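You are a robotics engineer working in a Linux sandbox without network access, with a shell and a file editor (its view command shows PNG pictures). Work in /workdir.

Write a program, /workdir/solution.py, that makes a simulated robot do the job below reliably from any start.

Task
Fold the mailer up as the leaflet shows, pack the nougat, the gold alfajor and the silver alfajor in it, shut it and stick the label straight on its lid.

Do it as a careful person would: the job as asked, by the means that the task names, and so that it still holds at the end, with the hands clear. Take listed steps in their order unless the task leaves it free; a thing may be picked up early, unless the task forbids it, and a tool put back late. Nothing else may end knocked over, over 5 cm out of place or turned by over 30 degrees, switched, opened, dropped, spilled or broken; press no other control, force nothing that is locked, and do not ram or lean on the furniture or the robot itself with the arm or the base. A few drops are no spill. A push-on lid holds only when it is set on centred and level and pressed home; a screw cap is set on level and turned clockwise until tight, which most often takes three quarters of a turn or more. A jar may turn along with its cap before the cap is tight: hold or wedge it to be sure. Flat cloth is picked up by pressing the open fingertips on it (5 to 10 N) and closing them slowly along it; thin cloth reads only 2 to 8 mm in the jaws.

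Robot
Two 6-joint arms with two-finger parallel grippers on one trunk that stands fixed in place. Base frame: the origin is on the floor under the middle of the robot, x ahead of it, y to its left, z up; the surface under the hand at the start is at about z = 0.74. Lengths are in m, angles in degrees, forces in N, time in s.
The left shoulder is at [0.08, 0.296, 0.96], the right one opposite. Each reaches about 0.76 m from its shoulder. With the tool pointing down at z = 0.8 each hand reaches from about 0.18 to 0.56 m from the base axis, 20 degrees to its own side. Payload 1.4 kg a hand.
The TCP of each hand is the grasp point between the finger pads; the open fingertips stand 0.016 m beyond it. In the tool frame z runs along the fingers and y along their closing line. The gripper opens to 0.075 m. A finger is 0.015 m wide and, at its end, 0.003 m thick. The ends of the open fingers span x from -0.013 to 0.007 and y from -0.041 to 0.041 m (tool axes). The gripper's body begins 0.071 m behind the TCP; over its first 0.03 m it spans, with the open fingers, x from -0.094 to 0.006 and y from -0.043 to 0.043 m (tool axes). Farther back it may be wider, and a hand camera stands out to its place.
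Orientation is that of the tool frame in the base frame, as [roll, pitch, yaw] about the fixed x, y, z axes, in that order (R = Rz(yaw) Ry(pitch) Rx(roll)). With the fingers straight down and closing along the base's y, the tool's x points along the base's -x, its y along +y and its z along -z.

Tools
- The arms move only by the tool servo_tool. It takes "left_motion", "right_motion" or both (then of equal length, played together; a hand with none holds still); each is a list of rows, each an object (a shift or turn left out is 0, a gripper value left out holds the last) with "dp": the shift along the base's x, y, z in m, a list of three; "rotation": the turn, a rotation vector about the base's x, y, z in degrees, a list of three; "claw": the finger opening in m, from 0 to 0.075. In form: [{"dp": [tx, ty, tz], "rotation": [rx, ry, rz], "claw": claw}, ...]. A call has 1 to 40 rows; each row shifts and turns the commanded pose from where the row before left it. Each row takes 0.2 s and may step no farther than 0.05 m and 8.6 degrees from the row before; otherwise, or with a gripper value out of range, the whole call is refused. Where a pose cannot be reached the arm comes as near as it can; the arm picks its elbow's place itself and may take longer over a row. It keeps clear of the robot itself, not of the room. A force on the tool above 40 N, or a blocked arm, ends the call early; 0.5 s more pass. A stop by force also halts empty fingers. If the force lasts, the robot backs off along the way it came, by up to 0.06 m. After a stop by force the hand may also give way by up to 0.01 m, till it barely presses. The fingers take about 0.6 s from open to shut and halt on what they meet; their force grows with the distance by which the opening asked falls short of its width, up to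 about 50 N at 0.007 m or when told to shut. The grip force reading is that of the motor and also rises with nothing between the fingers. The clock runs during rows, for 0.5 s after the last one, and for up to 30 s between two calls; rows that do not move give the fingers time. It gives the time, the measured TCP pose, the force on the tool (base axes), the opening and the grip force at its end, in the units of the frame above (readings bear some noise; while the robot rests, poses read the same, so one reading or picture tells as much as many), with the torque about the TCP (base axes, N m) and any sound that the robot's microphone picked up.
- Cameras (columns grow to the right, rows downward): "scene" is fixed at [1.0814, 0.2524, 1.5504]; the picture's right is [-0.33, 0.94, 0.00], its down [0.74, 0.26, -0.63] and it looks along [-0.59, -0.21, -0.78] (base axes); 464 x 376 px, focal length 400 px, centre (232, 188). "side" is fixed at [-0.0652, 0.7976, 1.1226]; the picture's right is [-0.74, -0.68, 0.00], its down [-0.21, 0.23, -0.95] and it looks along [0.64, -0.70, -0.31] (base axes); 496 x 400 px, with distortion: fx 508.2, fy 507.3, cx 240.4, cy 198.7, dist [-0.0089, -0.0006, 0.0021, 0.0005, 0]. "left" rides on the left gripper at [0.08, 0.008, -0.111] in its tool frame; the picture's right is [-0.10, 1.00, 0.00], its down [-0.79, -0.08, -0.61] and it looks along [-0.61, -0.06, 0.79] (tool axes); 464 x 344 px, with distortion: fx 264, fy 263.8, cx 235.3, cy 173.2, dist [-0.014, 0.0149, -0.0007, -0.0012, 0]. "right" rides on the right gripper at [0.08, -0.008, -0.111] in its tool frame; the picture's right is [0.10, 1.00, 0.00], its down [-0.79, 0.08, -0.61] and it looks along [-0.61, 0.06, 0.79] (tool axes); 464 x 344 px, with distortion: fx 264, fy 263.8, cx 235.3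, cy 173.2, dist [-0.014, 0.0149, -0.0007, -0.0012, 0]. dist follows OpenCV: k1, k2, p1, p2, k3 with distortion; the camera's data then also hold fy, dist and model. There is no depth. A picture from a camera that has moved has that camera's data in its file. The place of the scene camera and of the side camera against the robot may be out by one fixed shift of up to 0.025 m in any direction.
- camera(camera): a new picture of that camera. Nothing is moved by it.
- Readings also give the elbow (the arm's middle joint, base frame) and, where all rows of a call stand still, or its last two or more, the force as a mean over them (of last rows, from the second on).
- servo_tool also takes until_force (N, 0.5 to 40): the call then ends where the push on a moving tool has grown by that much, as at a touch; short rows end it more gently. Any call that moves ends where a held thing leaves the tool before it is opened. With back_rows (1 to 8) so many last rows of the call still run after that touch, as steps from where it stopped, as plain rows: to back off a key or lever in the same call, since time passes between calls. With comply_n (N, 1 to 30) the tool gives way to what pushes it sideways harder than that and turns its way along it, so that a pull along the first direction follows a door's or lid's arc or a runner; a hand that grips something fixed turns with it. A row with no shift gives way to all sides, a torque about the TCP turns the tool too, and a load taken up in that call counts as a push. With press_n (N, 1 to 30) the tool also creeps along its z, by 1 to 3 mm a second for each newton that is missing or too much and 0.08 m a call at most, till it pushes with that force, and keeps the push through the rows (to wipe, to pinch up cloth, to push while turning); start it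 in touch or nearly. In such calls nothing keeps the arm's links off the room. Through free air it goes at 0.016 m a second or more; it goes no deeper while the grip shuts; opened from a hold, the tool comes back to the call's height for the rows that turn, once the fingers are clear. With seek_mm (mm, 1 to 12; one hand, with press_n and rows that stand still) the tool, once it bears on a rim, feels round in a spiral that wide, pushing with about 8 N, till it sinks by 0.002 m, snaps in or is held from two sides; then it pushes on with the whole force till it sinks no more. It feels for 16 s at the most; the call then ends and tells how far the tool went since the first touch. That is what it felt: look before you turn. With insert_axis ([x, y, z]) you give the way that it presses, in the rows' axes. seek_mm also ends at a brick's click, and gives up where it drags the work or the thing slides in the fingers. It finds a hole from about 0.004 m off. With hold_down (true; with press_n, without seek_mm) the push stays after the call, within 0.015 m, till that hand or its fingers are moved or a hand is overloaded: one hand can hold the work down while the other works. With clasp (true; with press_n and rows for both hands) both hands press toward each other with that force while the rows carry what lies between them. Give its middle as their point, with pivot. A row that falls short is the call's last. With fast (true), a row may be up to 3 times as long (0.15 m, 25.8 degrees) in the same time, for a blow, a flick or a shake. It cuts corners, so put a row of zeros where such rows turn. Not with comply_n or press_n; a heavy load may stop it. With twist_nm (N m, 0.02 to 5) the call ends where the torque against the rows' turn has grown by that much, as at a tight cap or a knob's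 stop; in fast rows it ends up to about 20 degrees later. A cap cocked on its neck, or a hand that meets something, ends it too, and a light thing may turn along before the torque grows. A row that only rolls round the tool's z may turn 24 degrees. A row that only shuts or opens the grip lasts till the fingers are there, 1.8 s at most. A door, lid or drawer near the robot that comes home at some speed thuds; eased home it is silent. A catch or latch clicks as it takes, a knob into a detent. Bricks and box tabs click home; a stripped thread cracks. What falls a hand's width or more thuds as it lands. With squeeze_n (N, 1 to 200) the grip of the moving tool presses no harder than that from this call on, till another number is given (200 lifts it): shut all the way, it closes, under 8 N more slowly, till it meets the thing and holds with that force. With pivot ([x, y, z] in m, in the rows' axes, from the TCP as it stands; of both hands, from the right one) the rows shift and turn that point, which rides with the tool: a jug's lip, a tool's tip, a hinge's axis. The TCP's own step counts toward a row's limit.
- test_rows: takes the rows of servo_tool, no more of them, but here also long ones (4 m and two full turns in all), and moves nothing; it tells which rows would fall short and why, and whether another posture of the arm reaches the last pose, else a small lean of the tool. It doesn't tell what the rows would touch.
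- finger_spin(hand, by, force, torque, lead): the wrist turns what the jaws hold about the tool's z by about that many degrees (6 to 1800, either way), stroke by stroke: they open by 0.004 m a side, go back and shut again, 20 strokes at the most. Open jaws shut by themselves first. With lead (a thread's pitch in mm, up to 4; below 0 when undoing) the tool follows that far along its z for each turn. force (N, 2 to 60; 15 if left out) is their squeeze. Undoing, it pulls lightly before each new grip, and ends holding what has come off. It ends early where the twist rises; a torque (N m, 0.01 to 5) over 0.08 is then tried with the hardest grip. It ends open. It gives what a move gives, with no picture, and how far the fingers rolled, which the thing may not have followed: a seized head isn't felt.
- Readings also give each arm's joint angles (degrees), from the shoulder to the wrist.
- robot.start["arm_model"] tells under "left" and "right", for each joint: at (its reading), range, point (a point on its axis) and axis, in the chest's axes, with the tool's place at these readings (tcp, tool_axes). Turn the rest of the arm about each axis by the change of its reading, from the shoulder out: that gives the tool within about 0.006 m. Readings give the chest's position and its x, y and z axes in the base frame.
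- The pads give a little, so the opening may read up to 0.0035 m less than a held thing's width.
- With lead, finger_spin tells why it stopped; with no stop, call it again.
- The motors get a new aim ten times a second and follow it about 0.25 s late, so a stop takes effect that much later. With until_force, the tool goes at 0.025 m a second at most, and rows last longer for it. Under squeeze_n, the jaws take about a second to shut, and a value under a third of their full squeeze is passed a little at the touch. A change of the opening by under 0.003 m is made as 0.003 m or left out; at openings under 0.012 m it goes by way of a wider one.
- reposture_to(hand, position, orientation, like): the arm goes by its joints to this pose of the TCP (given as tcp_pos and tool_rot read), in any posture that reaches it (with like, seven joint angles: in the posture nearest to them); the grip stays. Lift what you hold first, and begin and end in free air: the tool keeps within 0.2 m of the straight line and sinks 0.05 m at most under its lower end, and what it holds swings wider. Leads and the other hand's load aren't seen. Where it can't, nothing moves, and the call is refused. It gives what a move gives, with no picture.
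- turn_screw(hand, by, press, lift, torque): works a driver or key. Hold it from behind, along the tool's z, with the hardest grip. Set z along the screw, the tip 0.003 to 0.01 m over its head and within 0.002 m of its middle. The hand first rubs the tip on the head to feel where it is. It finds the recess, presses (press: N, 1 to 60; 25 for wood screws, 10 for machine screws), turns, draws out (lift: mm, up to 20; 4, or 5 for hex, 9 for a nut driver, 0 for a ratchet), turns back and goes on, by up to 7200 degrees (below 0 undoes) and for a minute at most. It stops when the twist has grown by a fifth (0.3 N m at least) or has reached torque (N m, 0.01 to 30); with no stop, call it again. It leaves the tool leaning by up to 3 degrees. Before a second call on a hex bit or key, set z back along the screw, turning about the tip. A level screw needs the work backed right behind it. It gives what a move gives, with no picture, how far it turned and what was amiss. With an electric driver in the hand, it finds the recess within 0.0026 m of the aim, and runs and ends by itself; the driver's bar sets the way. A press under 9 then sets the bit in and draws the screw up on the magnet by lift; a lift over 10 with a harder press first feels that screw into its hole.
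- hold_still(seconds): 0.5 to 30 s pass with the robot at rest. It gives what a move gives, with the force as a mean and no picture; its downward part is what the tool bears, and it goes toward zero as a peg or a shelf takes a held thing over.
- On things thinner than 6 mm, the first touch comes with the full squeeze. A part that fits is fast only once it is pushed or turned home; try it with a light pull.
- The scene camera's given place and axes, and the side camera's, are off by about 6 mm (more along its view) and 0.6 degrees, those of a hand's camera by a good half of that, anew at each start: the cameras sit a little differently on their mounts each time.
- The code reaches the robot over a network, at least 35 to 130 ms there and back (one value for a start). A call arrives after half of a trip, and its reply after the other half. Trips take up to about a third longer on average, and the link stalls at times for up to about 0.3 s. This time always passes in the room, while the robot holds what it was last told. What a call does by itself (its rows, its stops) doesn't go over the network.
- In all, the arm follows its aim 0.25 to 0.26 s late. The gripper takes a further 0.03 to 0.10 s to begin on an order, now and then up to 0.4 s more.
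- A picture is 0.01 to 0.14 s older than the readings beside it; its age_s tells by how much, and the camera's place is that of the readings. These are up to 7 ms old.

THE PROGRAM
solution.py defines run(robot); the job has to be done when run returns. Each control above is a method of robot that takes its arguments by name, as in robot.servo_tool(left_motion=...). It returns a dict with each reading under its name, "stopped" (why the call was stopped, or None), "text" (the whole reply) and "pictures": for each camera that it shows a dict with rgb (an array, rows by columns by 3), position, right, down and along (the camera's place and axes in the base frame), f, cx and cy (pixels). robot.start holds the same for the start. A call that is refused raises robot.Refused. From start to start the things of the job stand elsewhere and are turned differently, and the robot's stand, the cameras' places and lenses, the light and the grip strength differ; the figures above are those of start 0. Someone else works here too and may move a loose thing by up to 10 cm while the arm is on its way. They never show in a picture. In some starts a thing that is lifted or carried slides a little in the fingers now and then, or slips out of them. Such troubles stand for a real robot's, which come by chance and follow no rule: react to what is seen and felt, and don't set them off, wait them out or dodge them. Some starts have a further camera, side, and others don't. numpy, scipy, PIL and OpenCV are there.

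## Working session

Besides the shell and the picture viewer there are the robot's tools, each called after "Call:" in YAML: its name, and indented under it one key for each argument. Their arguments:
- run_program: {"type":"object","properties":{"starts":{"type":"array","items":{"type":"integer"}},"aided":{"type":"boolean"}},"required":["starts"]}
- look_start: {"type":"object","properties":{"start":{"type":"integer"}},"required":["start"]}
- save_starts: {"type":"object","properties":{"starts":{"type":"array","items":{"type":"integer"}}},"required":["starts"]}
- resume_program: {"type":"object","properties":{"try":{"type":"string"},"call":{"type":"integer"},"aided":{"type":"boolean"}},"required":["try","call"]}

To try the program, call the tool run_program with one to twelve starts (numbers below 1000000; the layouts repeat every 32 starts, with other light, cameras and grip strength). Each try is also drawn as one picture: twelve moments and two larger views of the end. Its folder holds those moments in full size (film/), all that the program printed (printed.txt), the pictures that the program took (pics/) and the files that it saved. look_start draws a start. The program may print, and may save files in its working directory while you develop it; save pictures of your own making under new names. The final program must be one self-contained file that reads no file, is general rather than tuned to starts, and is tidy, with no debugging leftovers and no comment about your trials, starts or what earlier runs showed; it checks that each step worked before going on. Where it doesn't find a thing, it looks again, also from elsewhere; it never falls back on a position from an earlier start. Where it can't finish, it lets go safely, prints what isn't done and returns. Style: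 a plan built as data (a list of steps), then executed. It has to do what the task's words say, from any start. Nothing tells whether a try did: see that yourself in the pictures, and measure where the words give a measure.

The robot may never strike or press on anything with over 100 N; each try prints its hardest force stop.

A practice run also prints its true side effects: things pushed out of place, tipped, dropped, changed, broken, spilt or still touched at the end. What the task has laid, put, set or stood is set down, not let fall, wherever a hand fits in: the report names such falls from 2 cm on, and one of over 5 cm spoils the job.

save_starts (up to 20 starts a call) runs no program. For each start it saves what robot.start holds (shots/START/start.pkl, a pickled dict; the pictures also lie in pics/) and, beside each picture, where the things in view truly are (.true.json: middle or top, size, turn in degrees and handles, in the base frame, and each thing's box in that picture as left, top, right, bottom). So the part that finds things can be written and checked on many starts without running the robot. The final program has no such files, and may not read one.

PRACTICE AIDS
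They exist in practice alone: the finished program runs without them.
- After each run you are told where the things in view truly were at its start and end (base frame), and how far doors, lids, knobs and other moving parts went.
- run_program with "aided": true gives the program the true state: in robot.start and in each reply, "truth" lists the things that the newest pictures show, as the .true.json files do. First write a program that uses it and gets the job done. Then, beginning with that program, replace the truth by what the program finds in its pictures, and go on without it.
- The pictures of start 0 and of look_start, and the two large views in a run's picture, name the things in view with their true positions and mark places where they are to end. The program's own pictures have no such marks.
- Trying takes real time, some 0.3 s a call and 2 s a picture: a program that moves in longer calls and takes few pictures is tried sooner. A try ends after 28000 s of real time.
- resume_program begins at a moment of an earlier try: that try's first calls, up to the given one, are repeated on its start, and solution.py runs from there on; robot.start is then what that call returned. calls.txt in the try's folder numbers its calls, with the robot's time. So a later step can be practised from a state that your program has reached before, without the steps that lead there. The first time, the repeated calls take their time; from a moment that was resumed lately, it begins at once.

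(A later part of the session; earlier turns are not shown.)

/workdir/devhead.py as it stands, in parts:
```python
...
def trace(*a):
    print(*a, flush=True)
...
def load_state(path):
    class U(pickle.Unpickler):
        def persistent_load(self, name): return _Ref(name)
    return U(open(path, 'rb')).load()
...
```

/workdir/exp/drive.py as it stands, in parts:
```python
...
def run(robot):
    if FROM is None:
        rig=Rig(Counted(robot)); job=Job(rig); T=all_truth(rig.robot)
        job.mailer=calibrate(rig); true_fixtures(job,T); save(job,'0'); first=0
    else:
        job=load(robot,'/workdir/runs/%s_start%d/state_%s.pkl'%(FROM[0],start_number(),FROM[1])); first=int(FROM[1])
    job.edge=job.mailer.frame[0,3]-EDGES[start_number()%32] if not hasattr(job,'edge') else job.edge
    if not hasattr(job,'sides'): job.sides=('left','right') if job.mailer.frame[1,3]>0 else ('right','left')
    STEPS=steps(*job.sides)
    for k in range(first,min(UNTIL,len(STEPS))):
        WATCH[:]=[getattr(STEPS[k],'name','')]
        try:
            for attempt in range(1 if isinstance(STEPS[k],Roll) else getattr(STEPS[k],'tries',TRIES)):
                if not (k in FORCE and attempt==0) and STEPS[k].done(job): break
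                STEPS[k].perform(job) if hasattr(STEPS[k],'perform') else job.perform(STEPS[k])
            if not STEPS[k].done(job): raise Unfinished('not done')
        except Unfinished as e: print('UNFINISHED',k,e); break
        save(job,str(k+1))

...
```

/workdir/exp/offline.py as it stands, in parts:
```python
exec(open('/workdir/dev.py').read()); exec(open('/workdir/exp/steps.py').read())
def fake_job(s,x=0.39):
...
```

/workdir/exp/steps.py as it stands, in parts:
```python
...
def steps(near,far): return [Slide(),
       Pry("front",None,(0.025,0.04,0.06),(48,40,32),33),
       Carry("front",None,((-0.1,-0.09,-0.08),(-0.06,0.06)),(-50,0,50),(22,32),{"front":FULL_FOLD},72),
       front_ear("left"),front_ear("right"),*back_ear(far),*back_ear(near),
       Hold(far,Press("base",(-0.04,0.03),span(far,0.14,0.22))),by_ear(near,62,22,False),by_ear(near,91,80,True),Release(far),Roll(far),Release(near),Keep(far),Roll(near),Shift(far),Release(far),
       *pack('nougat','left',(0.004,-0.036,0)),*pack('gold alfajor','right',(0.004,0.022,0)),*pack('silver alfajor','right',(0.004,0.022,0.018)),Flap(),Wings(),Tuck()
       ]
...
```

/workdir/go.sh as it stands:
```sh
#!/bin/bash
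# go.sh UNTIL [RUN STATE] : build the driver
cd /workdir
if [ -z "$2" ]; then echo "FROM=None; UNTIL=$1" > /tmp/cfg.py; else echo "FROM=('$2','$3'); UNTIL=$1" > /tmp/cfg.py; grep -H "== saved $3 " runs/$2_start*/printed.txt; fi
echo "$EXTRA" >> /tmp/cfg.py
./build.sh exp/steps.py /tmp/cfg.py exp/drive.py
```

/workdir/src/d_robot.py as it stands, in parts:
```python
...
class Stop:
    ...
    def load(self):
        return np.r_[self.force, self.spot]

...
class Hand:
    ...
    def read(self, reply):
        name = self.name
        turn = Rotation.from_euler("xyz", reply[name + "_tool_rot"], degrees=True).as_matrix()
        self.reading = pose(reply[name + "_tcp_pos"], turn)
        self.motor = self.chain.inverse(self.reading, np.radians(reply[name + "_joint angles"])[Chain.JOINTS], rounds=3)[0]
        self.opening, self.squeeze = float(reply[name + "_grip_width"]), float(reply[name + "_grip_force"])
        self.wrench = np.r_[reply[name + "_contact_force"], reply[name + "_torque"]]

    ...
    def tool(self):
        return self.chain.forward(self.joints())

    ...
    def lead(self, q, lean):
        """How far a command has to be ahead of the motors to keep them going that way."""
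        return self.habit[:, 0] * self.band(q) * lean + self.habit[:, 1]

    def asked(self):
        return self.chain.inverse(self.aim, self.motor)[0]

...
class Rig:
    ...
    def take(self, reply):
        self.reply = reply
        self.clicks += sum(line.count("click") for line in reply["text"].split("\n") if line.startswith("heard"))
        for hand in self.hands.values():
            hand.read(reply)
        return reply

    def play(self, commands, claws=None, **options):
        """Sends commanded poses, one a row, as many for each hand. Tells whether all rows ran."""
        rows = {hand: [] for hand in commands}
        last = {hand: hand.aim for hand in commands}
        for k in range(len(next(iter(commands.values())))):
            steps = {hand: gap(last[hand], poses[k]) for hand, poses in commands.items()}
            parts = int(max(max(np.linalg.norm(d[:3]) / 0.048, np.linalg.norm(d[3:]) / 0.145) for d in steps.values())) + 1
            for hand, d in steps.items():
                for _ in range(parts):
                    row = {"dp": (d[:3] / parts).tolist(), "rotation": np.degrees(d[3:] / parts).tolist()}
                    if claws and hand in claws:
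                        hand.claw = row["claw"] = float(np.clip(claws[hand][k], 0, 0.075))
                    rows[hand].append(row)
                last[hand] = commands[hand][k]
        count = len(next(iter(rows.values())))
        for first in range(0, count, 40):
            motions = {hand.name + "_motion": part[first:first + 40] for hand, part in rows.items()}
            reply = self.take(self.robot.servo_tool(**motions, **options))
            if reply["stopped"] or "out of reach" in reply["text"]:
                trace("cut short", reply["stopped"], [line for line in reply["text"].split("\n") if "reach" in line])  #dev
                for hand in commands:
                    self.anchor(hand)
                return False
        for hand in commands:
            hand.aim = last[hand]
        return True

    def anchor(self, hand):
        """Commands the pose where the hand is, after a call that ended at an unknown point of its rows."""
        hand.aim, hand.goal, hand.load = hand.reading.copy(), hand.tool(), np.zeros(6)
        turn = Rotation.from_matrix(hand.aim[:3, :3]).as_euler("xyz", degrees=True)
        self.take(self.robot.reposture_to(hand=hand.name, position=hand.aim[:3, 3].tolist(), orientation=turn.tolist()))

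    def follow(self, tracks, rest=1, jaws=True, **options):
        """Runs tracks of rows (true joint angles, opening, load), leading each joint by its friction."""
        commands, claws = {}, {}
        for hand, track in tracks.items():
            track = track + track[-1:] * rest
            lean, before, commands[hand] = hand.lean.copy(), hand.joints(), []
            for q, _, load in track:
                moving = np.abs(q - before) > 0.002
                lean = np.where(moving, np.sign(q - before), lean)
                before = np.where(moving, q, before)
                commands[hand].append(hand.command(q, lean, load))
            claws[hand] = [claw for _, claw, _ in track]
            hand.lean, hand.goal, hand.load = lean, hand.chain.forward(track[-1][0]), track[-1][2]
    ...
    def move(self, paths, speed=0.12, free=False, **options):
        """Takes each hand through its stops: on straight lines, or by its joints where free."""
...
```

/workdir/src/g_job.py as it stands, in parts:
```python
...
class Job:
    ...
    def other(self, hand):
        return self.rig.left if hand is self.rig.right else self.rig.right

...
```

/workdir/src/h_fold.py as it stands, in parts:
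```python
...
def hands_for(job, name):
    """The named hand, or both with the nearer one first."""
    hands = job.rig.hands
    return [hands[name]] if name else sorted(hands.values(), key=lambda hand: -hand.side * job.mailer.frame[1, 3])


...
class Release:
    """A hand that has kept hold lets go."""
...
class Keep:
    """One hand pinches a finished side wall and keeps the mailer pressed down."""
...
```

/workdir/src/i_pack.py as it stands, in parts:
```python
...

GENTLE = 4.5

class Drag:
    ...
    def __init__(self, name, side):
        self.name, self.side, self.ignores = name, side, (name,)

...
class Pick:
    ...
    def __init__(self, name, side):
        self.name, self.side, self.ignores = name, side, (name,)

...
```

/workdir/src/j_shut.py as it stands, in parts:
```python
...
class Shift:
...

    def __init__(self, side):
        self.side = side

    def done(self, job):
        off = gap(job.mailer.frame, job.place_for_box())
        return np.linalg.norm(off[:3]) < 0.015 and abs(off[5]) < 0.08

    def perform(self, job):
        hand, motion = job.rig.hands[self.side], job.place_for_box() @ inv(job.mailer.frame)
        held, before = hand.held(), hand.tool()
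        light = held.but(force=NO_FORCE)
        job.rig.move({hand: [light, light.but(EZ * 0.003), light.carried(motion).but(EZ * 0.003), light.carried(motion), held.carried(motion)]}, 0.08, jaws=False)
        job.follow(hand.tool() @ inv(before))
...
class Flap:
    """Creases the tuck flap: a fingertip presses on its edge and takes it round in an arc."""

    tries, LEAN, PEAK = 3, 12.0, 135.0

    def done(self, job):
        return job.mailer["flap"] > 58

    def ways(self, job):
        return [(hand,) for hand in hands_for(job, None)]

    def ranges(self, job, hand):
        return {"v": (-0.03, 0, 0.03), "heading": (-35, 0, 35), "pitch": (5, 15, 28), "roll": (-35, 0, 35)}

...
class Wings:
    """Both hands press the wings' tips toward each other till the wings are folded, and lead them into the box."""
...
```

Call:
resume_program:
  try: "053_start14"
  call: 350
  aided: true

```text
start 14: the program ran to its end; ended at 869 s after 74 calls; force stops 0; side effects: none; picture: runs/055_start14/film.png
truly, at the start (base frame, m): mailer middle [0.456, 0.097, 0.741], turned -85.0 degrees; nougat middle [0.643, 0.29, 0.748], turned -30.0 degrees; mailer inside top [0.46, 0.097, 0.743], turned -85.0 degrees; gold alfajor middle [0.465, -0.243, 0.749], turned -52.0 degrees; silver alfajor middle [0.514, -0.333, 0.749], turned 104.0 degrees; label middle [0.549, -0.16, 0.815], turned -93.0 degrees; mailer front wall middle [0.366, 0.089, 0.741], turned to -0.0 degrees (shut 90.0, open 0.0); mailer left front ear middle [0.358, 0.193, 0.741], turned to -0.0 degrees (shut 90.0, open 0.0); mailer right inner wall middle [0.473, -0.102, 0.741], turned to 0.0 degrees (shut 90.0, open 0.0); mailer left outer wall middle [0.445, 0.216, 0.741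], turned to -0.0 degrees (shut 90.0, open 0.0); mailer right front ear middle [0.376, -0.015, 0.741], turned to -0.0 degrees (shut 90.0, open 0.0); mailer right wall top middle [0.469, -0.063, 0.741], turned to 0.0 degrees (shut 90.0, open 0.0); mailer left wall top middle [0.442, 0.256, 0.741], turned to 0.0 degrees (shut 90.0, open 0.0); mailer right outer wall middle [0.466, -0.023, 0.741], turned to -0.0 degrees (shut 90.0, open 0.0); mailer left inner wall middle [0.439, 0.295, 0.741], turned to 0.0 degrees (shut 90.0, open 0.0); label feeder middle [0.59, -0.163, 0.777], turned -93.0 degrees
truly, at the end (base frame, m): mailer middle [0.397, 0.004, 0.741], turned -89.0 degrees; nougat middle [0.401, -0.04, 0.751], turned -4.0 degrees; mailer inside top [0.401, 0.004, 0.743], turned -89.0 degrees; gold alfajor middle [0.391, 0.021, 0.752], turned -84.0 degrees; silver alfajor middle [0.394, 0.021, 0.77], turned 95.0 degrees; label middle [0.549, -0.16, 0.815], turned -93.0 degrees; mailer lid middle [0.452, 0.004, 0.867], turned to 0.1 degrees (shut 90.0, open 0.0); mailer left wall top middle [0.397, 0.084, 0.815], turned to 90.2 degrees (shut 90.0, open 0.0); mailer front wall middle [0.343, 0.003, 0.778], turned to 89.3 degrees (shut 90.0, open 0.0); mailer right wall top middle [0.398, -0.077, 0.815], turned to 89.7 degrees (shut 90.0, open 0.0); mailer left inner wall middle [0.397, 0.08, 0.779], turned to 89.3 degrees (shut 90.0, open 0.0); mailer tuck flap middle [0.452, 0.004, 0.952], turned to -0.0 degrees (shut 90.0, open 0.0); mailer left outer wall middle [0.397, 0.087, 0.778], turned to 89.6 degrees (shut 90.0, open 0.0); mailer left lid wing middle [0.451, 0.103, 0.866], turned to 0.7 degrees (shut 90.0, open 0.0); mailer back wall middle [0.452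, 0.004, 0.778], turned to 89.8 degrees (shut 90.0, open 0.0); mailer right inner wall middle [0.398, -0.073, 0.779], turned to 89.8 degrees (shut 90.0, open 0.0)
truly, parts that move: mailer front wall turns from 90 (shut) to 0 (open) degrees: -0 at the start, -0 to 89.3 on the way, 89.3 at the end; mailer left front ear turns from 90 (shut) to 0 (open) degrees: -0 at the start, -0 to 89.5 on the way, 89.5 at the end; mailer right inner wall turns from 90 (shut) to 0 (open) degrees: 0 at the start, 0 to 89.8 on the way, 89.8 at the end; mailer left outer wall turns from 90 (shut) to 0 (open) degrees: -0 at the start, -0 to 89.6 on the way, 89.6 at the end; mailer right front ear turns from 90 (shut) to 0 (open) degrees: -0 at the start, -0 to 89.5 on the way, 89.5 at the end; mailer right wall top turns from 90 (shut) to 0 (open) degrees: 0 at the start, 0 to 89.7 on the way, 89.7 at the end; mailer left wall top turns from 90 (shut) to 0 (open) degrees: 0 at the start, 0 to 90.2 on the way, 90.2 at the end; mailer right outer wall turns from 90 (shut) to 0 (open) degrees: -0 at the start, -0 to 89.6 on the way, 89.6 at the end
0, 792], 'camera': [12, 7, 12, 0]}
PLAN Pick gold alfajor ['right'] cost 0.00 worst 0.00 1 turn=26.7 pitch=34 call 383
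  found gold alfajor [0.465, -0.243, 0.749] -52.0 True
  near    r off[-7 -2 -2] F[ 1.8 0.9 -1.1]  gold[0.465, -0.243, 0.749] M[0.397, 0.004, 0.741] 1
  around  r off[-6 -1 0] F[ 2.6 0.7 -2.1]  gold[0.465, -0.243, 0.749] M[0.397, 0.004, 0.741] 1
  opening 0.0541 7.9
  lift    r off[-6 -1 -2] F[ 1.8 0.5 -0.7]  gold[0.463, -0.243, 0.85] M[0.397, 0.004, 0.741] 1
== saved 24 call 394 sim 814 real 79 {'servo_tool': [29, 54, 0, 814], 'camera': [15, 9, 15, 0]}
PLAN Put gold alfajor ['right'] cost 1.91 worst 0.68 1 heading=0.427 pitch=30.5 roll=3.11 call 394
  look [(36, 39), (161, 206), (143, 163)] err 1.8 1.1 -0.6
  down    r off[-8 -3 -3] F[ 1.7 -0.  0.2]  gold[0.39, 0.023, 0.759] M[0.397, 0.004, 0.741] 1
  set     r off[-8 -5 1] F[ 2.4 0.7 -2.7]  gold[0.391, 0.021, 0.752] M[0.397, 0.004, 0.741] 1
  leave   r off[-3 -2 2] F[ 1.4 0.1 -0.6] Llidw1 gold[0.391, 0.021, 0.752] M[0.397, 0.004, 0.741] 1
== saved 25 call 404 sim 832 real 99 {'servo_tool': [36, 68, 0, 832], 'camera': [18, 11, 18, 0]}
PLAN Pick silver alfajor ['right'] cost 0.00 worst 0.00 1 turn=82.8 pitch=34 call 404
PLAN Pick silver alfajor ['right'] cost 0.00 worst 0.00 1 turn=52.7 pitch=34 call 404
== saved 26 call 404 sim 832 real 100 {'servo_tool': [36, 68, 0, 832], 'camera': [18, 11, 18, 0]}
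PLAN Pick silver alfajor ['right'] cost 0.00 worst 0.00 1 turn=15.9 pitch=34 call 404
  found silver alfajor [0.514, -0.333, 0.749] 104.0 True
  near    r off[-9 0 -4] F[ 2.2 0. -0.7] Llidw1 silv[0.514, -0.333, 0.749] M[0.397, 0.004, 0.741] 1
  around  r off[-8 0 -3] F[ 2.1 -0.1 -1. ] Llidw1 silv[0.514, -0.333, 0.749] M[0.397, 0.004, 0.741] 1
  opening 0.0548 3.9
  lift    r off[-5 0 -3] F[ 1.6 -0.2 0.3] Llidw1 silv[0.514, -0.332, 0.852] M[0.397, 0.004, 0.741] 1
== saved 27 call 414 sim 851 real 115 {'servo_tool': [43, 79, 0, 851], 'camera': [21, 13, 21, 0]}
PLAN Put silver alfajor ['right'] cost 0.85 worst 0.48 1 heading=-1.41 pitch=35.4 roll=5.73 call 414
  look [(39, 41), (160, 213), (153, 168)] err 1.3 0.8 -0.9
  down    r off[-9 -2 -4] F[ 1.7 -0.1 0.3]  silv[0.389, 0.024, 0.778] M[0.397, 0.004, 0.741] 1
  set     r off[-5 -4 0] F[ 2.1 0.7 -1.4]  silv[0.394, 0.021, 0.771] M[0.397, 0.004, 0.741] 1
  leave   r off[-2 -2 1] F[ 1. -0.2 0.2] Llidw1 silv[0.394, 0.021, 0.77] M[0.397, 0.004, 0.741] 1
== saved 28 call 424 sim 869 real 132 {'servo_tool': [50, 92, 0, 869], 'camera': [24, 14, 24, 0]}
```

```bash
cd /workdir; cut -c1-200 $(ls -d runs/0*/ | tail -1)printed.txt | head -70
```

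```text
PLAN Drag nougat ['left'] cost 0.00 worst 0.00 1 turn=33 lean=35 call 350
  found nougat [0.643, 0.29, 0.748] -30.0 True
  near    l off[-3 2 -2] F[ 0.3 -0.1 -0.6] Llidw1 noug[0.643, 0.29, 0.748] M[0.398, 0.004, 0.741] 1
  press   l off[-3 1 0] F[ 0.6 -0.1 -4.3] Llidw1 noug[0.643, 0.29, 0.748] M[0.398, 0.004, 0.741] 1
  drag    l off[-3 2 -1] F[-0.7 -0.8 -4.7] Llidw1 noug[0.531, 0.256, 0.748] M[0.398, 0.004, 0.741] 1
  leave   l off[-1 2 0] F[ 0.6 -0.4 -0.9] Llidw1 noug[0.531, 0.256, 0.748] M[0.398, 0.004, 0.741] 1
  found nougat [0.531, 0.256, 0.748] -30.0 True
PLAN Pick nougat ['left'] cost 0.00 worst 0.00 1 turn=-18.4 pitch=34 call 364
PLAN Pick nougat ['left'] cost 0.00 worst 0.00 1 turn=-101 pitch=34 call 364
== saved 20 call 364 sim 758 real 26 {'servo_tool': [8, 15, 0, 758], 'camera': [6, 4, 6, 0]}
PLAN Pick nougat ['left'] cost 0.00 worst 0.00 1 turn=39.7 pitch=34 call 364
  found nougat [0.531, 0.256, 0.748] -30.0 True
  near    l off[-2 1 0] F[ 0.6 -0.1 -0.9] Llidw1 noug[0.531, 0.256, 0.748] M[0.398, 0.004, 0.741] 1
  around  l off[-5 1 -1] F[ 0.8 -0.2 -1.1] Llidw1 noug[0.531, 0.256, 0.748] M[0.398, 0.004, 0.741] 1
  opening 0.0386 4.7
  lift    l off[-4 1 -4] F[ 0.5 -0.1 0.7] Llidw1 noug[0.529, 0.257, 0.845] M[0.398, 0.004, 0.741] 1
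== saved 21 call 373 sim 773 real 38 {'servo_tool': [14, 24, 0, 773], 'camera': [9, 5, 9, 0]}
PLAN Put nougat ['left'] cost 2.68 worst 0.77 1 heading=-0.823 pitch=34.8 roll=-10 call 373
  look [(270, 310), (142, 167), (123, 181)] err -3.0 -3.4 -0.5
  down    l off[-4 4 -2] F[ 0.4 -0.4 -0.7]  noug[0.397, -0.03, 0.764] M[0.398, 0.004, 0.741] 1
  set     l off[-1 2 1] F[ 0.3 -0.4 -1. ]  noug[0.4, -0.033, 0.755] M[0.397, 0.004, 0.741] 1
  leave   l off[-1 2 0] F[ 0.7 -0.3 -1.1]  noug[0.401, -0.033, 0.751] M[0.397, 0.004, 0.741] 1
== saved 22 call 383 sim 792 real 61 {'servo_tool': [21, 41, 0, 792], 'camera': [12, 7, 12, 0]}
PLAN Pick gold alfajor ['right'] cost 0.00 worst 0.00 1 turn=45.1 pitch=34 call 383
PLAN Pick gold alfajor ['right'] cost 0.00 worst 0.00 1 turn=26.4 pitch=34 call 383
== saved 23 call 383 sim 792 real 62 {'servo_tool': [21, 41, 0, 792], 'camera': [12, 7, 12, 0]}
PLAN Pick gold alfajor ['right'] cost 0.00 worst 0.00 1 turn=26.7 pitch=34 call 383
  found gold alfajor [0.465, -0.243, 0.749] -52.0 True
  near    r off[-7 -2 -2] F[ 1.8 0.9 -1.1]  gold[0.465, -0.243, 0.749] M[0.397, 0.004, 0.741] 1
  around  r off[-6 -1 0] F[ 2.6 0.7 -2.1]  gold[0.465, -0.243, 0.749] M[0.397, 0.004, 0.741] 1
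  opening 0.0541 7.9
  lift    r off[-6 -1 -2] F[ 1.8 0.5 -0.7]  gold[0.463, -0.243, 0.85] M[0.397, 0.004, 0.741] 1
== saved 24 call 394 sim 814 real 79 {'servo_tool': [29, 54, 0, 814], 'camera': [15, 9, 15, 0]}
PLAN Put gold alfajor ['right'] cost 1.91 worst 0.68 1 heading=0.427 pitch=30.5 roll=3.11 call 394
  look [(36, 39), (161, 206), (143, 163)] err 1.8 1.1 -0.6
  down    r off[-8 -3 -3] F[ 1.7 -0.  0.2]  gold[0.39, 0.023, 0.759] M[0.397, 0.004, 0.741] 1
  set     r off[-8 -5 1] F[ 2.4 0.7 -2.7]  gold[0.391, 0.021, 0.752] M[0.397, 0.004, 0.741] 1
  leave   r off[-3 -2 2] F[ 1.4 0.1 -0.6] Llidw1 gold[0.391, 0.021, 0.752] M[0.397, 0.004, 0.741] 1
== saved 25 call 404 sim 832 real 99 {'servo_tool': [36, 68, 0, 832], 'camera': [18, 11, 18, 0]}
PLAN Pick silver alfajor ['right'] cost 0.00 worst 0.00 1 turn=82.8 pitch=34 call 404
PLAN Pick silver alfajor ['right'] cost 0.00 worst 0.00 1 turn=52.7 pitch=34 call 404
== saved 26 call 404 sim 832 real 100 {'servo_tool': [36, 68, 0, 832], 'camera': [18, 11, 18, 0]}
PLAN Pick silver alfajor ['right'] cost 0.00 worst 0.00 1 turn=15.9 pitch=34 call 404
  found silver alfajor [0.514, -0.333, 0.749] 104.0 True
  near    r off[-9 0 -4] F[ 2.2 0. -0.7] Llidw1 silv[0.514, -0.333, 0.749] M[0.397, 0.004, 0.741] 1
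  around  r off[-8 0 -3] F[ 2.1 -0.1 -1. ] Llidw1 silv[0.514, -0.333, 0.749] M[0.397, 0.004, 0.741] 1
  opening 0.0548 3.9
  lift    r off[-5 0 -3] F[ 1.6 -0.2 0.3] Llidw1 silv[0.514, -0.332, 0.852] M[0.397, 0.004, 0.741] 1
== saved 27 call 414 sim 851 real 115 {'servo_tool': [43, 79, 0, 851], 'camera': [21, 13, 21, 0]}
PLAN Put silver alfajor ['right'] cost 0.85 worst 0.48 1 heading=-1.41 pitch=35.4 roll=5.73 call 414
  look [(39, 41), (160, 213), (153, 168)] err 1.3 0.8 -0.9
  down    r off[-9 -2 -4] F[ 1.7 -0.1 0.3]  silv[0.389, 0.024, 0.778] M[0.397, 0.004, 0.741] 1
  set     r off[-5 -4 0] F[ 2.1 0.7 -1.4]  silv[0.394, 0.021, 0.771] M[0.397, 0.004, 0.741] 1
  leave   r off[-2 -2 1] F[ 1. -0.2 0.2] Llidw1 silv[0.394, 0.021, 0.77] M[0.397, 0.004, 0.741] 1
== saved 28 call 424 sim 869 real 132 {'servo_tool': [50, 92, 0, 869], 'camera': [24, 14, 24, 0]}
```

```bash
cd /workdir; tail -3 runs/055_start14/calls.txt; cat > /tmp/h.py <<'E'
exec(open('/workdir/dev.py').read())
for tag in ('19','21','22','24','25','27','28'):
    f='/workdir/runs/%s_start14/state_%s.pkl'%('053' if tag=='19' else '055',tag)
    job=load_state(f)['obj']
    for h in job.rig.hands.values():
        if tag=='19': print(h.name,h.habit[:,0].round(2),np.degrees(h.habit[:,1]).round(2),np.sqrt(h.habit_doubt[:,0,0]).round(3),np.degrees(np.sqrt(h.habit_doubt[:,1,1])).round(3))
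        print(tag,h.name[0],'q',np.degrees(h.motor).round(),'lean',h.lean,'load',h.chain.load(h.motor).round(2),'lag',np.degrees(h.asked()-h.motor).round(2),'miss',np.degrees(h.asked()-h.motor-h.lead(h.motor,h.lean)).round(2))
E
python3 /tmp/h.py
```

```text
422 864.6 s servo_tool
423 866.0 s servo_tool
424 869.0 s servo_tool
left [1.01 0.95 0.93 1.   1.22 0.95] [ 0.04 -0.38  0.01  0.08  0.01  0.08] [0.063 0.029 0.059 0.063 0.045 0.037] [0.028 0.048 0.071 0.07  0.043 0.035]
19 l q [ 27.   7. 140. -10. 116.  28.] lean [-1. -1. -1.  1. -1.  1.] load [ 0.    6.07  4.98  1.27 -0.18 -0.  ] lag [ 0.2  -1.09 -1.14  1.17 -0.6   0.91] miss [ 0.58  0.41 -0.11 -0.1   0.51 -0.05]
right [0.61 1.08 1.08 1.16 0.76 1.08] [-0.08 -0.4  -0.01  0.03  0.11 -0.23] [0.078 0.04  0.069 0.098 0.056 0.045] [0.037 0.064 0.084 0.121 0.054 0.044]
19 r q [ 41.  18. 114.  22. 112.  31.] lean [ 1. -1. -1.  1.  1. -1.] load [ 0.    8.    5.38  0.88 -0.18  0.  ] lag [ 0.57 -1.66 -1.03 -0.46  1.76 -1.47] miss [ 0.4   0.29  0.25 -1.79  0.96 -0.23]
21 l q [  2.  28. 101.  20.  77. -22.] lean [ 1. -1. -1.  1.  1.  1.] load [0.   9.6  5.64 1.03 0.11 0.  ] lag [ 0.55 -2.36 -1.04  0.21  1.05  0.89] miss [ 0.09 -0.39  0.17 -1.04 -0.08 -0.08]
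21 r q [-16. -13. 111.  72.  87. -29.] lean [-1. -1. -1.  1. -1. -1.] load [0.   3.61 5.54 0.47 0.01 0.  ] lag [ 0.35 -1.13 -0.42 -0.22 -1.24 -0.53] miss [ 0.62  0.18  0.89 -1.49 -0.51  0.63]
22 l q [ 50.  20. 109.  17. 110.  42.] lean [-1. -1. -1.  1. -1. -1.] load [ 0.    8.63  5.67  1.08 -0.15 -0.  ] lag [-0.29 -1.38 -1.72  1.35 -0.86 -0.36] miss [ 0.07  0.46 -0.51  0.09  0.25  0.41]
22 r q [-16. -13. 111.  72.  87. -29.] lean [-1. -1. -1.  1. -1. -1.] load [0.   3.6  5.55 0.48 0.01 0.  ] lag [ 0.53 -1.06 -0.23 -0.27 -1.2  -0.37] miss [ 0.8   0.24  1.08 -1.54 -0.46  0.79]
24 l q [-13. -13. 110.  69.  87. -23.] lean [-1. -1. -1.  1. -1. -1.] load [0.   3.78 5.62 0.56 0.02 0.  ] lag [-0.21 -0.87 -0.21  0.47 -1.01 -0.73] miss [ 0.16  0.29  1.   -0.65  0.11  0.05]
24 r q [  5.  18. 115.  20.  75. -30.] lean [ 1. -1. -1.  1. -1.  1.] load [0.   8.   5.44 0.95 0.12 0.  ] lag [ 0.15 -2.05 -0.89 -0.8  -1.17  0.43] miss [-0.03 -0.08  0.4  -2.14 -0.26 -0.35]
25 l q [-13. -13. 110.  69.  87. -23.] lean [-1. -1. -1.  1. -1. -1.] load [0.   3.76 5.63 0.56 0.02 0.  ] lag [-0.13 -0.71 -0.03  0.45 -0.96 -0.69] miss [ 0.23  0.45  1.18 -0.68  0.15  0.09]
25 r q [ 49.  27.  95.  34. 111.  40.] lean [ 1. -1. -1.  1.  1.  1.] load [ 0.    9.57  5.64  0.82 -0.18 -0.  ] lag [ 0.57 -1.8  -1.06 -0.17  1.76  0.16] miss [ 0.32  0.41  0.25 -1.49  0.97 -0.52]
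27 l q [-13. -13. 110.  69.  86. -23.] lean [-1. -1. -1.  1. -1. -1.] load [0.   3.75 5.63 0.57 0.03 0.  ] lag [-0.01 -0.61  0.13  0.36 -0.86 -0.59] miss [ 0.36  0.55  1.34 -0.77  0.26  0.19]
27 r q [ -6.  25. 104.  20.  81. -19.] lean [ 1. -1. -1.  1. -1.  1.] load [0.   9.27 5.61 1.02 0.07 0.  ] lag [ 0.33 -2.68 -0.34 -1.2  -0.88  0.61] miss [ 0.08 -0.52  0.97 -2.55  0.07 -0.07]
28 l q [-14. -13. 110.  69.  86. -23.] lean [-1. -1. -1.  1. -1. -1.] load [0.   3.73 5.63 0.57 0.03 0.  ] lag [ 0.01 -0.51  0.17  0.31 -0.79 -0.48] miss [ 0.37  0.65  1.38 -0.82  0.33  0.3 ]
28 r q [ 50.  24. 103.  25. 113.  41.] lean [ 1. -1. -1.  1.  1.  1.] load [ 0.    9.11  5.61  0.94 -0.19 -0.  ] lag [ 0.69 -1.8  -1.15  0.18  1.88 -0.  ] miss [ 0.39  0.34  0.1  -1.16  1.1  -0.62]
```

```bash
cd /workdir; cat > /tmp/h.py <<'E'
exec(open('/workdir/dev.py').read())
for run,tags in (('022',[1]),('031',[2,3,4]),('040',range(5,14)),('050',[14,15,16]),('052',[17,18]),('053',[18,19])):
  for tag in tags:
    job=load_state('/workdir/runs/%s_start14/state_%s.pkl'%(run,tag))['obj']
    print(run,tag,end=' ')
    for h in job.rig.hands.values():
        print(h.name[0],'L%.0f'%np.linalg.norm(getattr(h,'load',np.zeros(3))[:3]),h.lean.astype(int),np.degrees(h.asked()-h.motor-h.lead(h.motor,h.lean)).round(1),end='   ')
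    print()
E
python3 /tmp/h.py; grep -c reposture runs/055_start14/calls.txt; grep reposture runs/055_start14/calls.txt; grep -H "cut short" runs/0{22,31,40,50,52,53,55}_start14/printed.txt
```

```text
022 1 l L0 [ 1 -1 -1  1  1 -1] [ 0.1  0.  -0.1 -0.3 -0.1  0.1]   r L0 [-1 -1  1 -1 -1 -1] [ 0.4  0.1 -0.2 -0.2  0.2  0.6]   
031 2 l L0 [ 1 -1  1 -1  1  1] [ 0.1  0.2 -0.6  0.4 -0.  -0.2]   r L0 [-1 -1  1 -1 -1 -1] [ 0.5  0.3 -0.5 -0.2  0.3  0.7]   
031 3 l L0 [-1 -1  1  1  1  1] [ 0.3  0.1 -0.5 -0.3 -0.2 -0.1]   r L0 [-1 -1  1  1 -1 -1] [-0.8  0.2 -0.  -1.1 -1.5 -0.4]   
031 4 l L0 [-1 -1 -1  1  1 -1] [-0.2  0.1 -0.  -0.3 -0.   0.2]   r L0 [-1 -1 -1  1 -1 -1] [ 0.1 -0.8  1.  -1.9  0.3 -0.1]   
040 5 l L0 [ 1 -1 -1  1  1  1] [ 0.1  0.2 -0.2 -0.  -0.1  0.2]   r L0 [ 1 -1 -1  1  1 -1] [ 0.1 -0.3  1.2 -2.5  0.   0.4]   
040 6 l L0 [ 1  1 -1  1  1  1] [ 0.   0.1 -0.5  0.1 -0.3 -0.1]   r L0 [-1 -1 -1  1  1 -1] [ 0.5 -0.1  1.7 -1.9 -0.6  0.1]   
040 7 l L0 [ 1 -1  1  1  1  1] [ 0.2 -0.  -0.3 -0.3  0.  -0. ]   r L0 [-1 -1 -1  1  1 -1] [ 0.5  0.1  2.1 -2.1 -0.7  0.2]   
040 8 l L0 [-1 -1  1 -1 -1 -1] [ 0.  -0.4  0.5 -0.3 -0.   0.2]   r L0 [-1 -1 -1  1  1 -1] [ 0.6  0.3  2.1 -2.3 -0.8  0.3]   
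040 9 l L0 [ 1 -1  1  1  1  1] [ 0.1 -0.2  0.2 -0.3 -0.1  0.2]   r L0 [-1 -1 -1  1  1 -1] [ 0.6  0.3  2.2 -2.3 -0.9  0.3]   
040 10 l L0 [-1 -1  1  1 -1 -1] [-0.1  0.2 -0.3 -0.   0.2  0. ]   r L10 [ 1  1  1 -1  1 -1] [-0.1  2.3  1.8 -2.1  0.3 -0.2]   
040 11 l L0 [ 1 -1  1  1  1 -1] [ 0.1  0.2 -0.1 -0.2 -0.1  0.3]   r L10 [ 1  1  1 -1  1 -1] [-0.2  2.1  2.  -2.4  0.1 -0.1]   
040 12 l L10 [ 1  1 -1 -1  1 -1] [ 0.   2.6  1.7  8.6 -2.4 -0.5]   r L10 [ 1  1  1 -1  1 -1] [-0.2  2.1  2.1 -2.4  0.  -0. ]   
040 13 l L10 [ 1  1 -1 -1  1 -1] [ 0.   2.6  1.8  8.5 -2.5 -0.4]   r L0 [ 1 -1 -1  1 -1 -1] [ 0.2 -0.3  1.1 -1.7 -0.   0.1]   
050 14 l L10 [ 1  1 -1  1  1 -1] [ 0.2  2.6  2.1  8.2 -2.2  0.1]   r L0 [ 1 -1 -1  1  1 -1] [ 0.4  0.7  0.1 -1.9  0.5 -0.4]   
050 15 l L0 [ 1 -1 -1  1  1  1] [-0.   0.3 -0.6  0.3 -0.2  0. ]   r L0 [ 1 -1 -1  1  1 -1] [ 0.3  0.9  0.1 -1.9  0.4 -0.4]   
050 16 l L0 [-1 -1 -1  1 -1 -1] [ 0.1  0.2 -0.1 -0.2 -0.   0.2]   r L10 [-1 -1  1 -1  1 -1] [ 0.1  3.3  1.8  3.1 -0.9 -0.2]   
052 17 l L0 [-1 -1 -1  1 -1  1] [ 0.5  0.2 -0.4  0.1  0.4 -0.1]   r L10 [ 1  1 -1  1  1 -1] [-0.3  2.4  3.6  1.8 -0.3 -0.1]   
052 18 l L0 [-1 -1 -1  1 -1  1] [ 0.6  0.4 -0.2 -0.1  0.4 -0.1]   r L0 [ 1 -1 -1  1  1 -1] [ 0.4 -0.   0.6 -2.1  1.1 -0.1]   
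053 18 l L0 [-1 -1 -1  1 -1  1] [ 0.6  0.4 -0.3  0.   0.5 -0. ]   r L10 [-1  1  1 -1  1 -1] [ 0.1  2.6  1.9  2.1 -0.7 -0.4]   
053 19 l L0 [-1 -1 -1  1 -1  1] [ 0.6  0.4 -0.1 -0.1  0.5 -0.1]   r L0 [ 1 -1 -1  1  1 -1] [ 0.4  0.3  0.3 -1.8  1.  -0.2]   
2
73 120.7 s reposture_to
127 270.3 s reposture_to
runs/022_start14/printed.txt:cut short None ["right hand out of reach, approached as far as the arm can: row 21 (row 21: the arm would meet the robot's body; short by 0.005 m and 1.0 degrees)"]
runs/022_start14/printed.txt:cut short None ["right hand out of reach, approached as far as the arm can: row 1 (row 1: the arm would meet the robot's body; short by 0.012 m and 1.0 degrees)"]
runs/031_start14/printed.txt:cut short stopped in row 11 (left hand): the held thing left the tool; the commanded pose is now the measured one []
runs/031_start14/printed.txt:cut short None ['left hand out of reach, approached as far as the arm can: row 16 (row 16: the arm would meet the other arm; short by 0.006 m and 1.0 degrees)']
runs/031_start14/printed.txt:cut short None ['left hand out of reach, approached as far as the arm can: row 4 (row 4: the arm would meet the other arm; short by 0.003 m and 4.0 degrees)']
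runs/031_start14/printed.txt:cut short None ['left hand out of reach, approached as far as the arm can: row 2 (row 2: the arm would meet the other arm; short by 0.002 m and 4.0 degrees)']
runs/031_start14/printed.txt:cut short None ['left hand out of reach, approached as far as the arm can: row 5 (row 5: the arm would meet the other arm; short by 0.003 m and 4.0 degrees)']
runs/031_start14/printed.txt:cut short None ['left hand out of reach, approached as far as the arm can: row 1 (row 1: the arm would meet the other arm; short by 0.01 m and 1.0 degrees)']
runs/031_start14/printed.txt:cut short None ['left hand out of reach, approached as far as the arm can: row 1 (row 1: the arm would meet the other arm; short by 0.019 m and 1.0 degrees)']
runs/031_start14/printed.txt:cut short None ['left hand out of reach, approached as far as the arm can: row 1 (row 1: the arm would meet the other arm; short by 0.005 m and 1.0 degrees)']
runs/031_start14/printed.txt:cut short None ['left hand out of reach, approached as far as the arm can: row 2 (row 2: the arm would meet the other arm; short by 0.01 m and 1.0 degrees)']
runs/031_start14/printed.txt:cut short None ['left hand out of reach, approached as far as the arm can: row 1 (row 1: the arm would meet the other arm; short by 0.02 m and 2.0 degrees)']
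runs/031_start14/printed.txt:cut short None ['left hand out of reach, approached as far as the arm can: row 1 (row 1: the arm would meet the other arm; short by 0.012 m and 2.0 degrees)']
runs/031_start14/printed.txt:cut short None ['left hand out of reach, approached as far as the arm can: row 1 (row 1: the arm would meet the other arm; short by 0.004 m and 1.0 degrees)']
runs/031_start14/printed.txt:cut short None ['left hand out of reach, approached as far as the arm can: row 2 (row 2: the arm would meet the other arm; short by 0.01 m and 1.0 degrees)']
runs/031_start14/printed.txt:cut short None ['left hand out of reach, approached as far as the arm can: row 1 (row 1: the arm would meet the other arm; short by 0.018 m and 4.0 degrees)']
runs/031_start14/printed.txt:cut short None ['left hand out of reach, approached as far as the arm can: row 1 (row 1: the arm would meet the other arm; short by 0.021 m and 1.0 degrees)']
runs/031_start14/printed.txt:cut short None ['left hand out of reach, approached as far as the arm can: row 1 (row 1: the arm would meet the other arm; short by 0.006 m and 1.0 degrees)']
runs/031_start14/printed.txt:cut short None ['left hand out of reach, approached as far as the arm can: row 2 (row 2: the arm would meet the other arm; short by 0.01 m and 1.0 degrees)']
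runs/031_start14/printed.txt:cut short None ['left hand out of reach, approached as far as the arm can: row 1 (row 1: the arm would meet the other arm; short by 0.027 m and 6.0 degrees)']
runs/031_start14/printed.txt:cut short None ['left hand out of reach, approached as far as the arm can: row 1 (row 1: the arm would meet the other arm; short by 0.013 m and 2.0 degrees)']
runs/031_start14/printed.txt:cut short None ['left hand out of reach, approached as far as the arm can: row 1 (row 1: the arm would meet the other arm; short by 0.006 m and 1.0 degrees)']
runs/031_start14/printed.txt:cut short None ['left hand out of reach, approached as far as the arm can: row 2 (row 2: the arm would meet the other arm; short by 0.01 m and 1.0 degrees)']
runs/031_start14/printed.txt:cut short None ['left hand out of reach, approached as far as the arm can: row 1 (row 1: the arm would meet the other arm; short by 0.034 m and 5.0 degrees)']
runs/031_start14/printed.txt:cut short None ['left hand out of reach, approached as far as the arm can: row 1 (row 1: the arm would meet the other arm; short by 0.012 m and 2.0 degrees)']
runs/031_start14/printed.txt:cut short None ['left hand out of reach, approached as far as the arm can: row 1 (row 1: the arm would meet the other arm; short by 0.005 m and 1.0 degrees)']
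runs/031_start14/printed.txt:cut short None ['left hand out of reach, approached as far as the arm can: row 2 (row 2: the arm would meet the other arm; short by 0.01 m and 1.0 degrees)']
runs/031_start14/printed.txt:cut short None ['left hand out of reach, approached as far as the arm can: row 1 (row 1: the arm would meet the other arm; short by 0.041 m and 7.0 degrees)']
runs/031_start14/printed.txt:cut short None ['left hand out of reach, approached as far as the arm can: row 1 (row 1: the arm would meet the other arm; short by 0.013 m and 2.0 degrees)']
runs/031_start14/printed.txt:cut short None ['left hand out of reach, approached as far as the arm can: row 1 (row 1: the arm would meet the other arm; short by 0.005 m and 1.0 degrees)']
runs/031_start14/printed.txt:cut short None ['left hand out of reach, approached as far as the arm can: row 2 (row 2: the arm would meet the other arm; short by 0.011 m and 1.0 degrees)']
runs/031_start14/printed.txt:cut short None ['left hand out of reach, approached as far as the arm can: row 1 (row 1: the arm would meet the other arm; short by 0.034 m and 4.0 degrees)']
runs/031_start14/printed.txt:cut short None ['left hand out of reach, approached as far as the arm can: row 1 (row 1: the arm would meet the other arm; short by 0.012 m and 2.0 degrees)']
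runs/031_start14/printed.txt:cut short None ['left hand out of reach, approached as far as the arm can: row 1 (row 1: the arm would meet the other arm; short by 0.006 m and 1.0 degrees)']
runs/031_start14/printed.txt:cut short None ['left hand out of reach, approached as far as the arm can: row 2 (row 2: the arm would meet the other arm; short by 0.01 m and 1.0 degrees)']
runs/031_start14/printed.txt:cut short None ['left hand out of reach, approached as far as the arm can: row 1 (row 1: the arm would meet the other arm; short by 0.017 m and 6.0 degrees)']
runs/031_start14/printed.txt:cut short None ['left hand out of reach, approached as far as the arm can: row 1 (row 1: the arm would meet the other arm; short by 0.014 m and 2.0 degrees)']
runs/031_start14/printed.txt:cut short None ['left hand out of reach, approached as far as the arm can: row 1 (row 1: the arm would meet the other arm; short by 0.006 m and 1.0 degrees)']
runs/031_start14/printed.txt:cut short None ['left hand out of reach, approached as far as the arm can: row 2 (row 2: the arm would meet the other arm; short by 0.01 m and 1.0 degrees)']
runs/040_start14/printed.txt:cut short None ['left hand out of reach, approached as far as the arm can: row 27 (row 27: the arm would meet the other arm; short by 0.003 m and 1.0 degrees)']
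runs/050_start14/printed.txt:cut short stopped in row 4 (left hand): the held thing left the tool; the commanded pose is now the measured one []
runs/050_start14/printed.txt:cut short None ['left hand out of reach, approached as far as the arm can: row 1 (row 1: the arm would meet the other arm; short by 0.006 m and 1.0 degrees)']
runs/050_start14/printed.txt:cut short None ['left hand out of reach, approached as far as the arm can: row 2 (row 2: the arm would meet the other arm; short by 0.006 m and 2.0 degrees)']
runs/050_start14/printed.txt:cut short None ['left hand out of reach, approached as far as the arm can: row 1 (row 1: the arm would meet the other arm; short by 0.014 m and 4.0 degrees)']
runs/050_start14/printed.txt:cut short stopped in row 18 (left hand): the held thing left the tool; the commanded pose is now the measured one []
runs/050_start14/printed.txt:cut short stopped in row 7 (left hand): the held thing left the tool; the commanded pose is now the measured one []
```

```bash
cd /workdir
python3 - <<'E'
p='/workdir/src/d_robot.py'; s=open(p).read()
s=s.replace('''                for hand in commands:
                    self.anchor(hand)
                return False
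''','''                self.recover(commands)
                return False
''')
s=s.replace('''    def anchor(self, hand):
        """Commands the pose where the hand is, after a call that ended at an unknown point of its rows."""
        hand.aim, hand.goal, hand.load = hand.reading.copy(), hand.tool(), np.zeros(6)
        turn = Rotation.from_matrix(hand.aim[:3, :3]).as_euler("xyz", degrees=True)
        self.take(self.robot.reposture_to(hand=hand.name, position=hand.aim[:3, 3].tolist(), orientation=turn.tolist()))
''','''    def anchor(self, hand):
        """Commands the pose where the hand is, so that its aim is known again."""
        hand.aim, hand.goal, hand.load = hand.reading.copy(), hand.tool(), np.zeros(6)
        turn = Rotation.from_matrix(hand.aim[:3, :3]).as_euler("xyz", degrees=True)
        try:
            self.take(self.robot.reposture_to(hand=hand.name, position=hand.aim[:3, 3].tolist(), orientation=turn.tolist()))
        except self.robot.Refused:
            trace("anchor refused")  #dev
            pass

    def recover(self, moved):
        """A call that ends early resets the aims of both hands. A hand that was only bearing down takes up its load again."""
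        for hand in self.hands.values():
            held = hand.held()
            self.anchor(hand)
            if hand not in moved and held.force.any():
                self.move({hand: held}, 0.05, jaws=False)
''')
open(p,'w').write(s)
p='/workdir/exp/drive.py'; s=open(p).read()
s=s.replace("    STEPS=steps(","    if globals().get('ANCHOR'): job.rig.anchor(job.rig.right)\n    STEPS=steps(")
open(p,'w').write(s)
p='/workdir/src/h_fold.py'; s=open(p).read()
s=s.replace('''    def __init__(self, side):
        self.side = side

    def done(self, job):
        return job.rig.hands[self.side] in job.kept

    def ways(self, job):
        return [(job.rig.hands[self.side],)]

    def ranges(self, job, hand):
        return {"u": (-0.025, -0.005, 0.015), "pitch": (10, 30, 50)}
''','''    def __init__(self, side, us=(-0.025, -0.005, 0.015), pitches=(10, 30, 50)):
        self.side, self.us, self.pitches = side, us, pitches

    def done(self, job):
        return job.rig.hands[self.side] in job.kept

    def ways(self, job):
        return [(job.rig.hands[self.side],)]

    def ranges(self, job, hand):
        return {"u": self.us, "pitch": self.pitches}
''')
open(p,'w').write(s)
p='/workdir/src/j_shut.py'; s=open(p).read()
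s=s.replace('''        return [(hand,) for hand in hands_for(job, None)]

    def ranges(self, job, hand):
        return {"v": (-0.03''','''        return [(job.other(job.kept[0]),)]

    def ranges(self, job, hand):
        return {"v": (-0.03''')
s=s.replace("tries, LEAN, PEAK = 3, 12.0, 135.0","tries, LEAN, PEAK = 3, 8.0, 135.0")
open(p,'w').write(s)
p='/workdir/exp/steps.py'; s=open(p).read()
s=s.replace("Flap(),Wings()","Keep('right',(-0.025,-0.02,0),(35,45,50)),Flap(),Release('right'),Wings()")
open(p,'w').write(s)
E
sed -i 's/^GENTLE = 4.5/GENTLE = 3.5/' src/i_pack.py
EXTRA='ANCHOR=1' ./go.sh 32 055 28
```

```text
runs/055_start14/printed.txt:== saved 28 call 424 sim 869 real 132 {'servo_tool': [50, 92, 0, 869], 'camera': [24, 14, 24, 0]}
```

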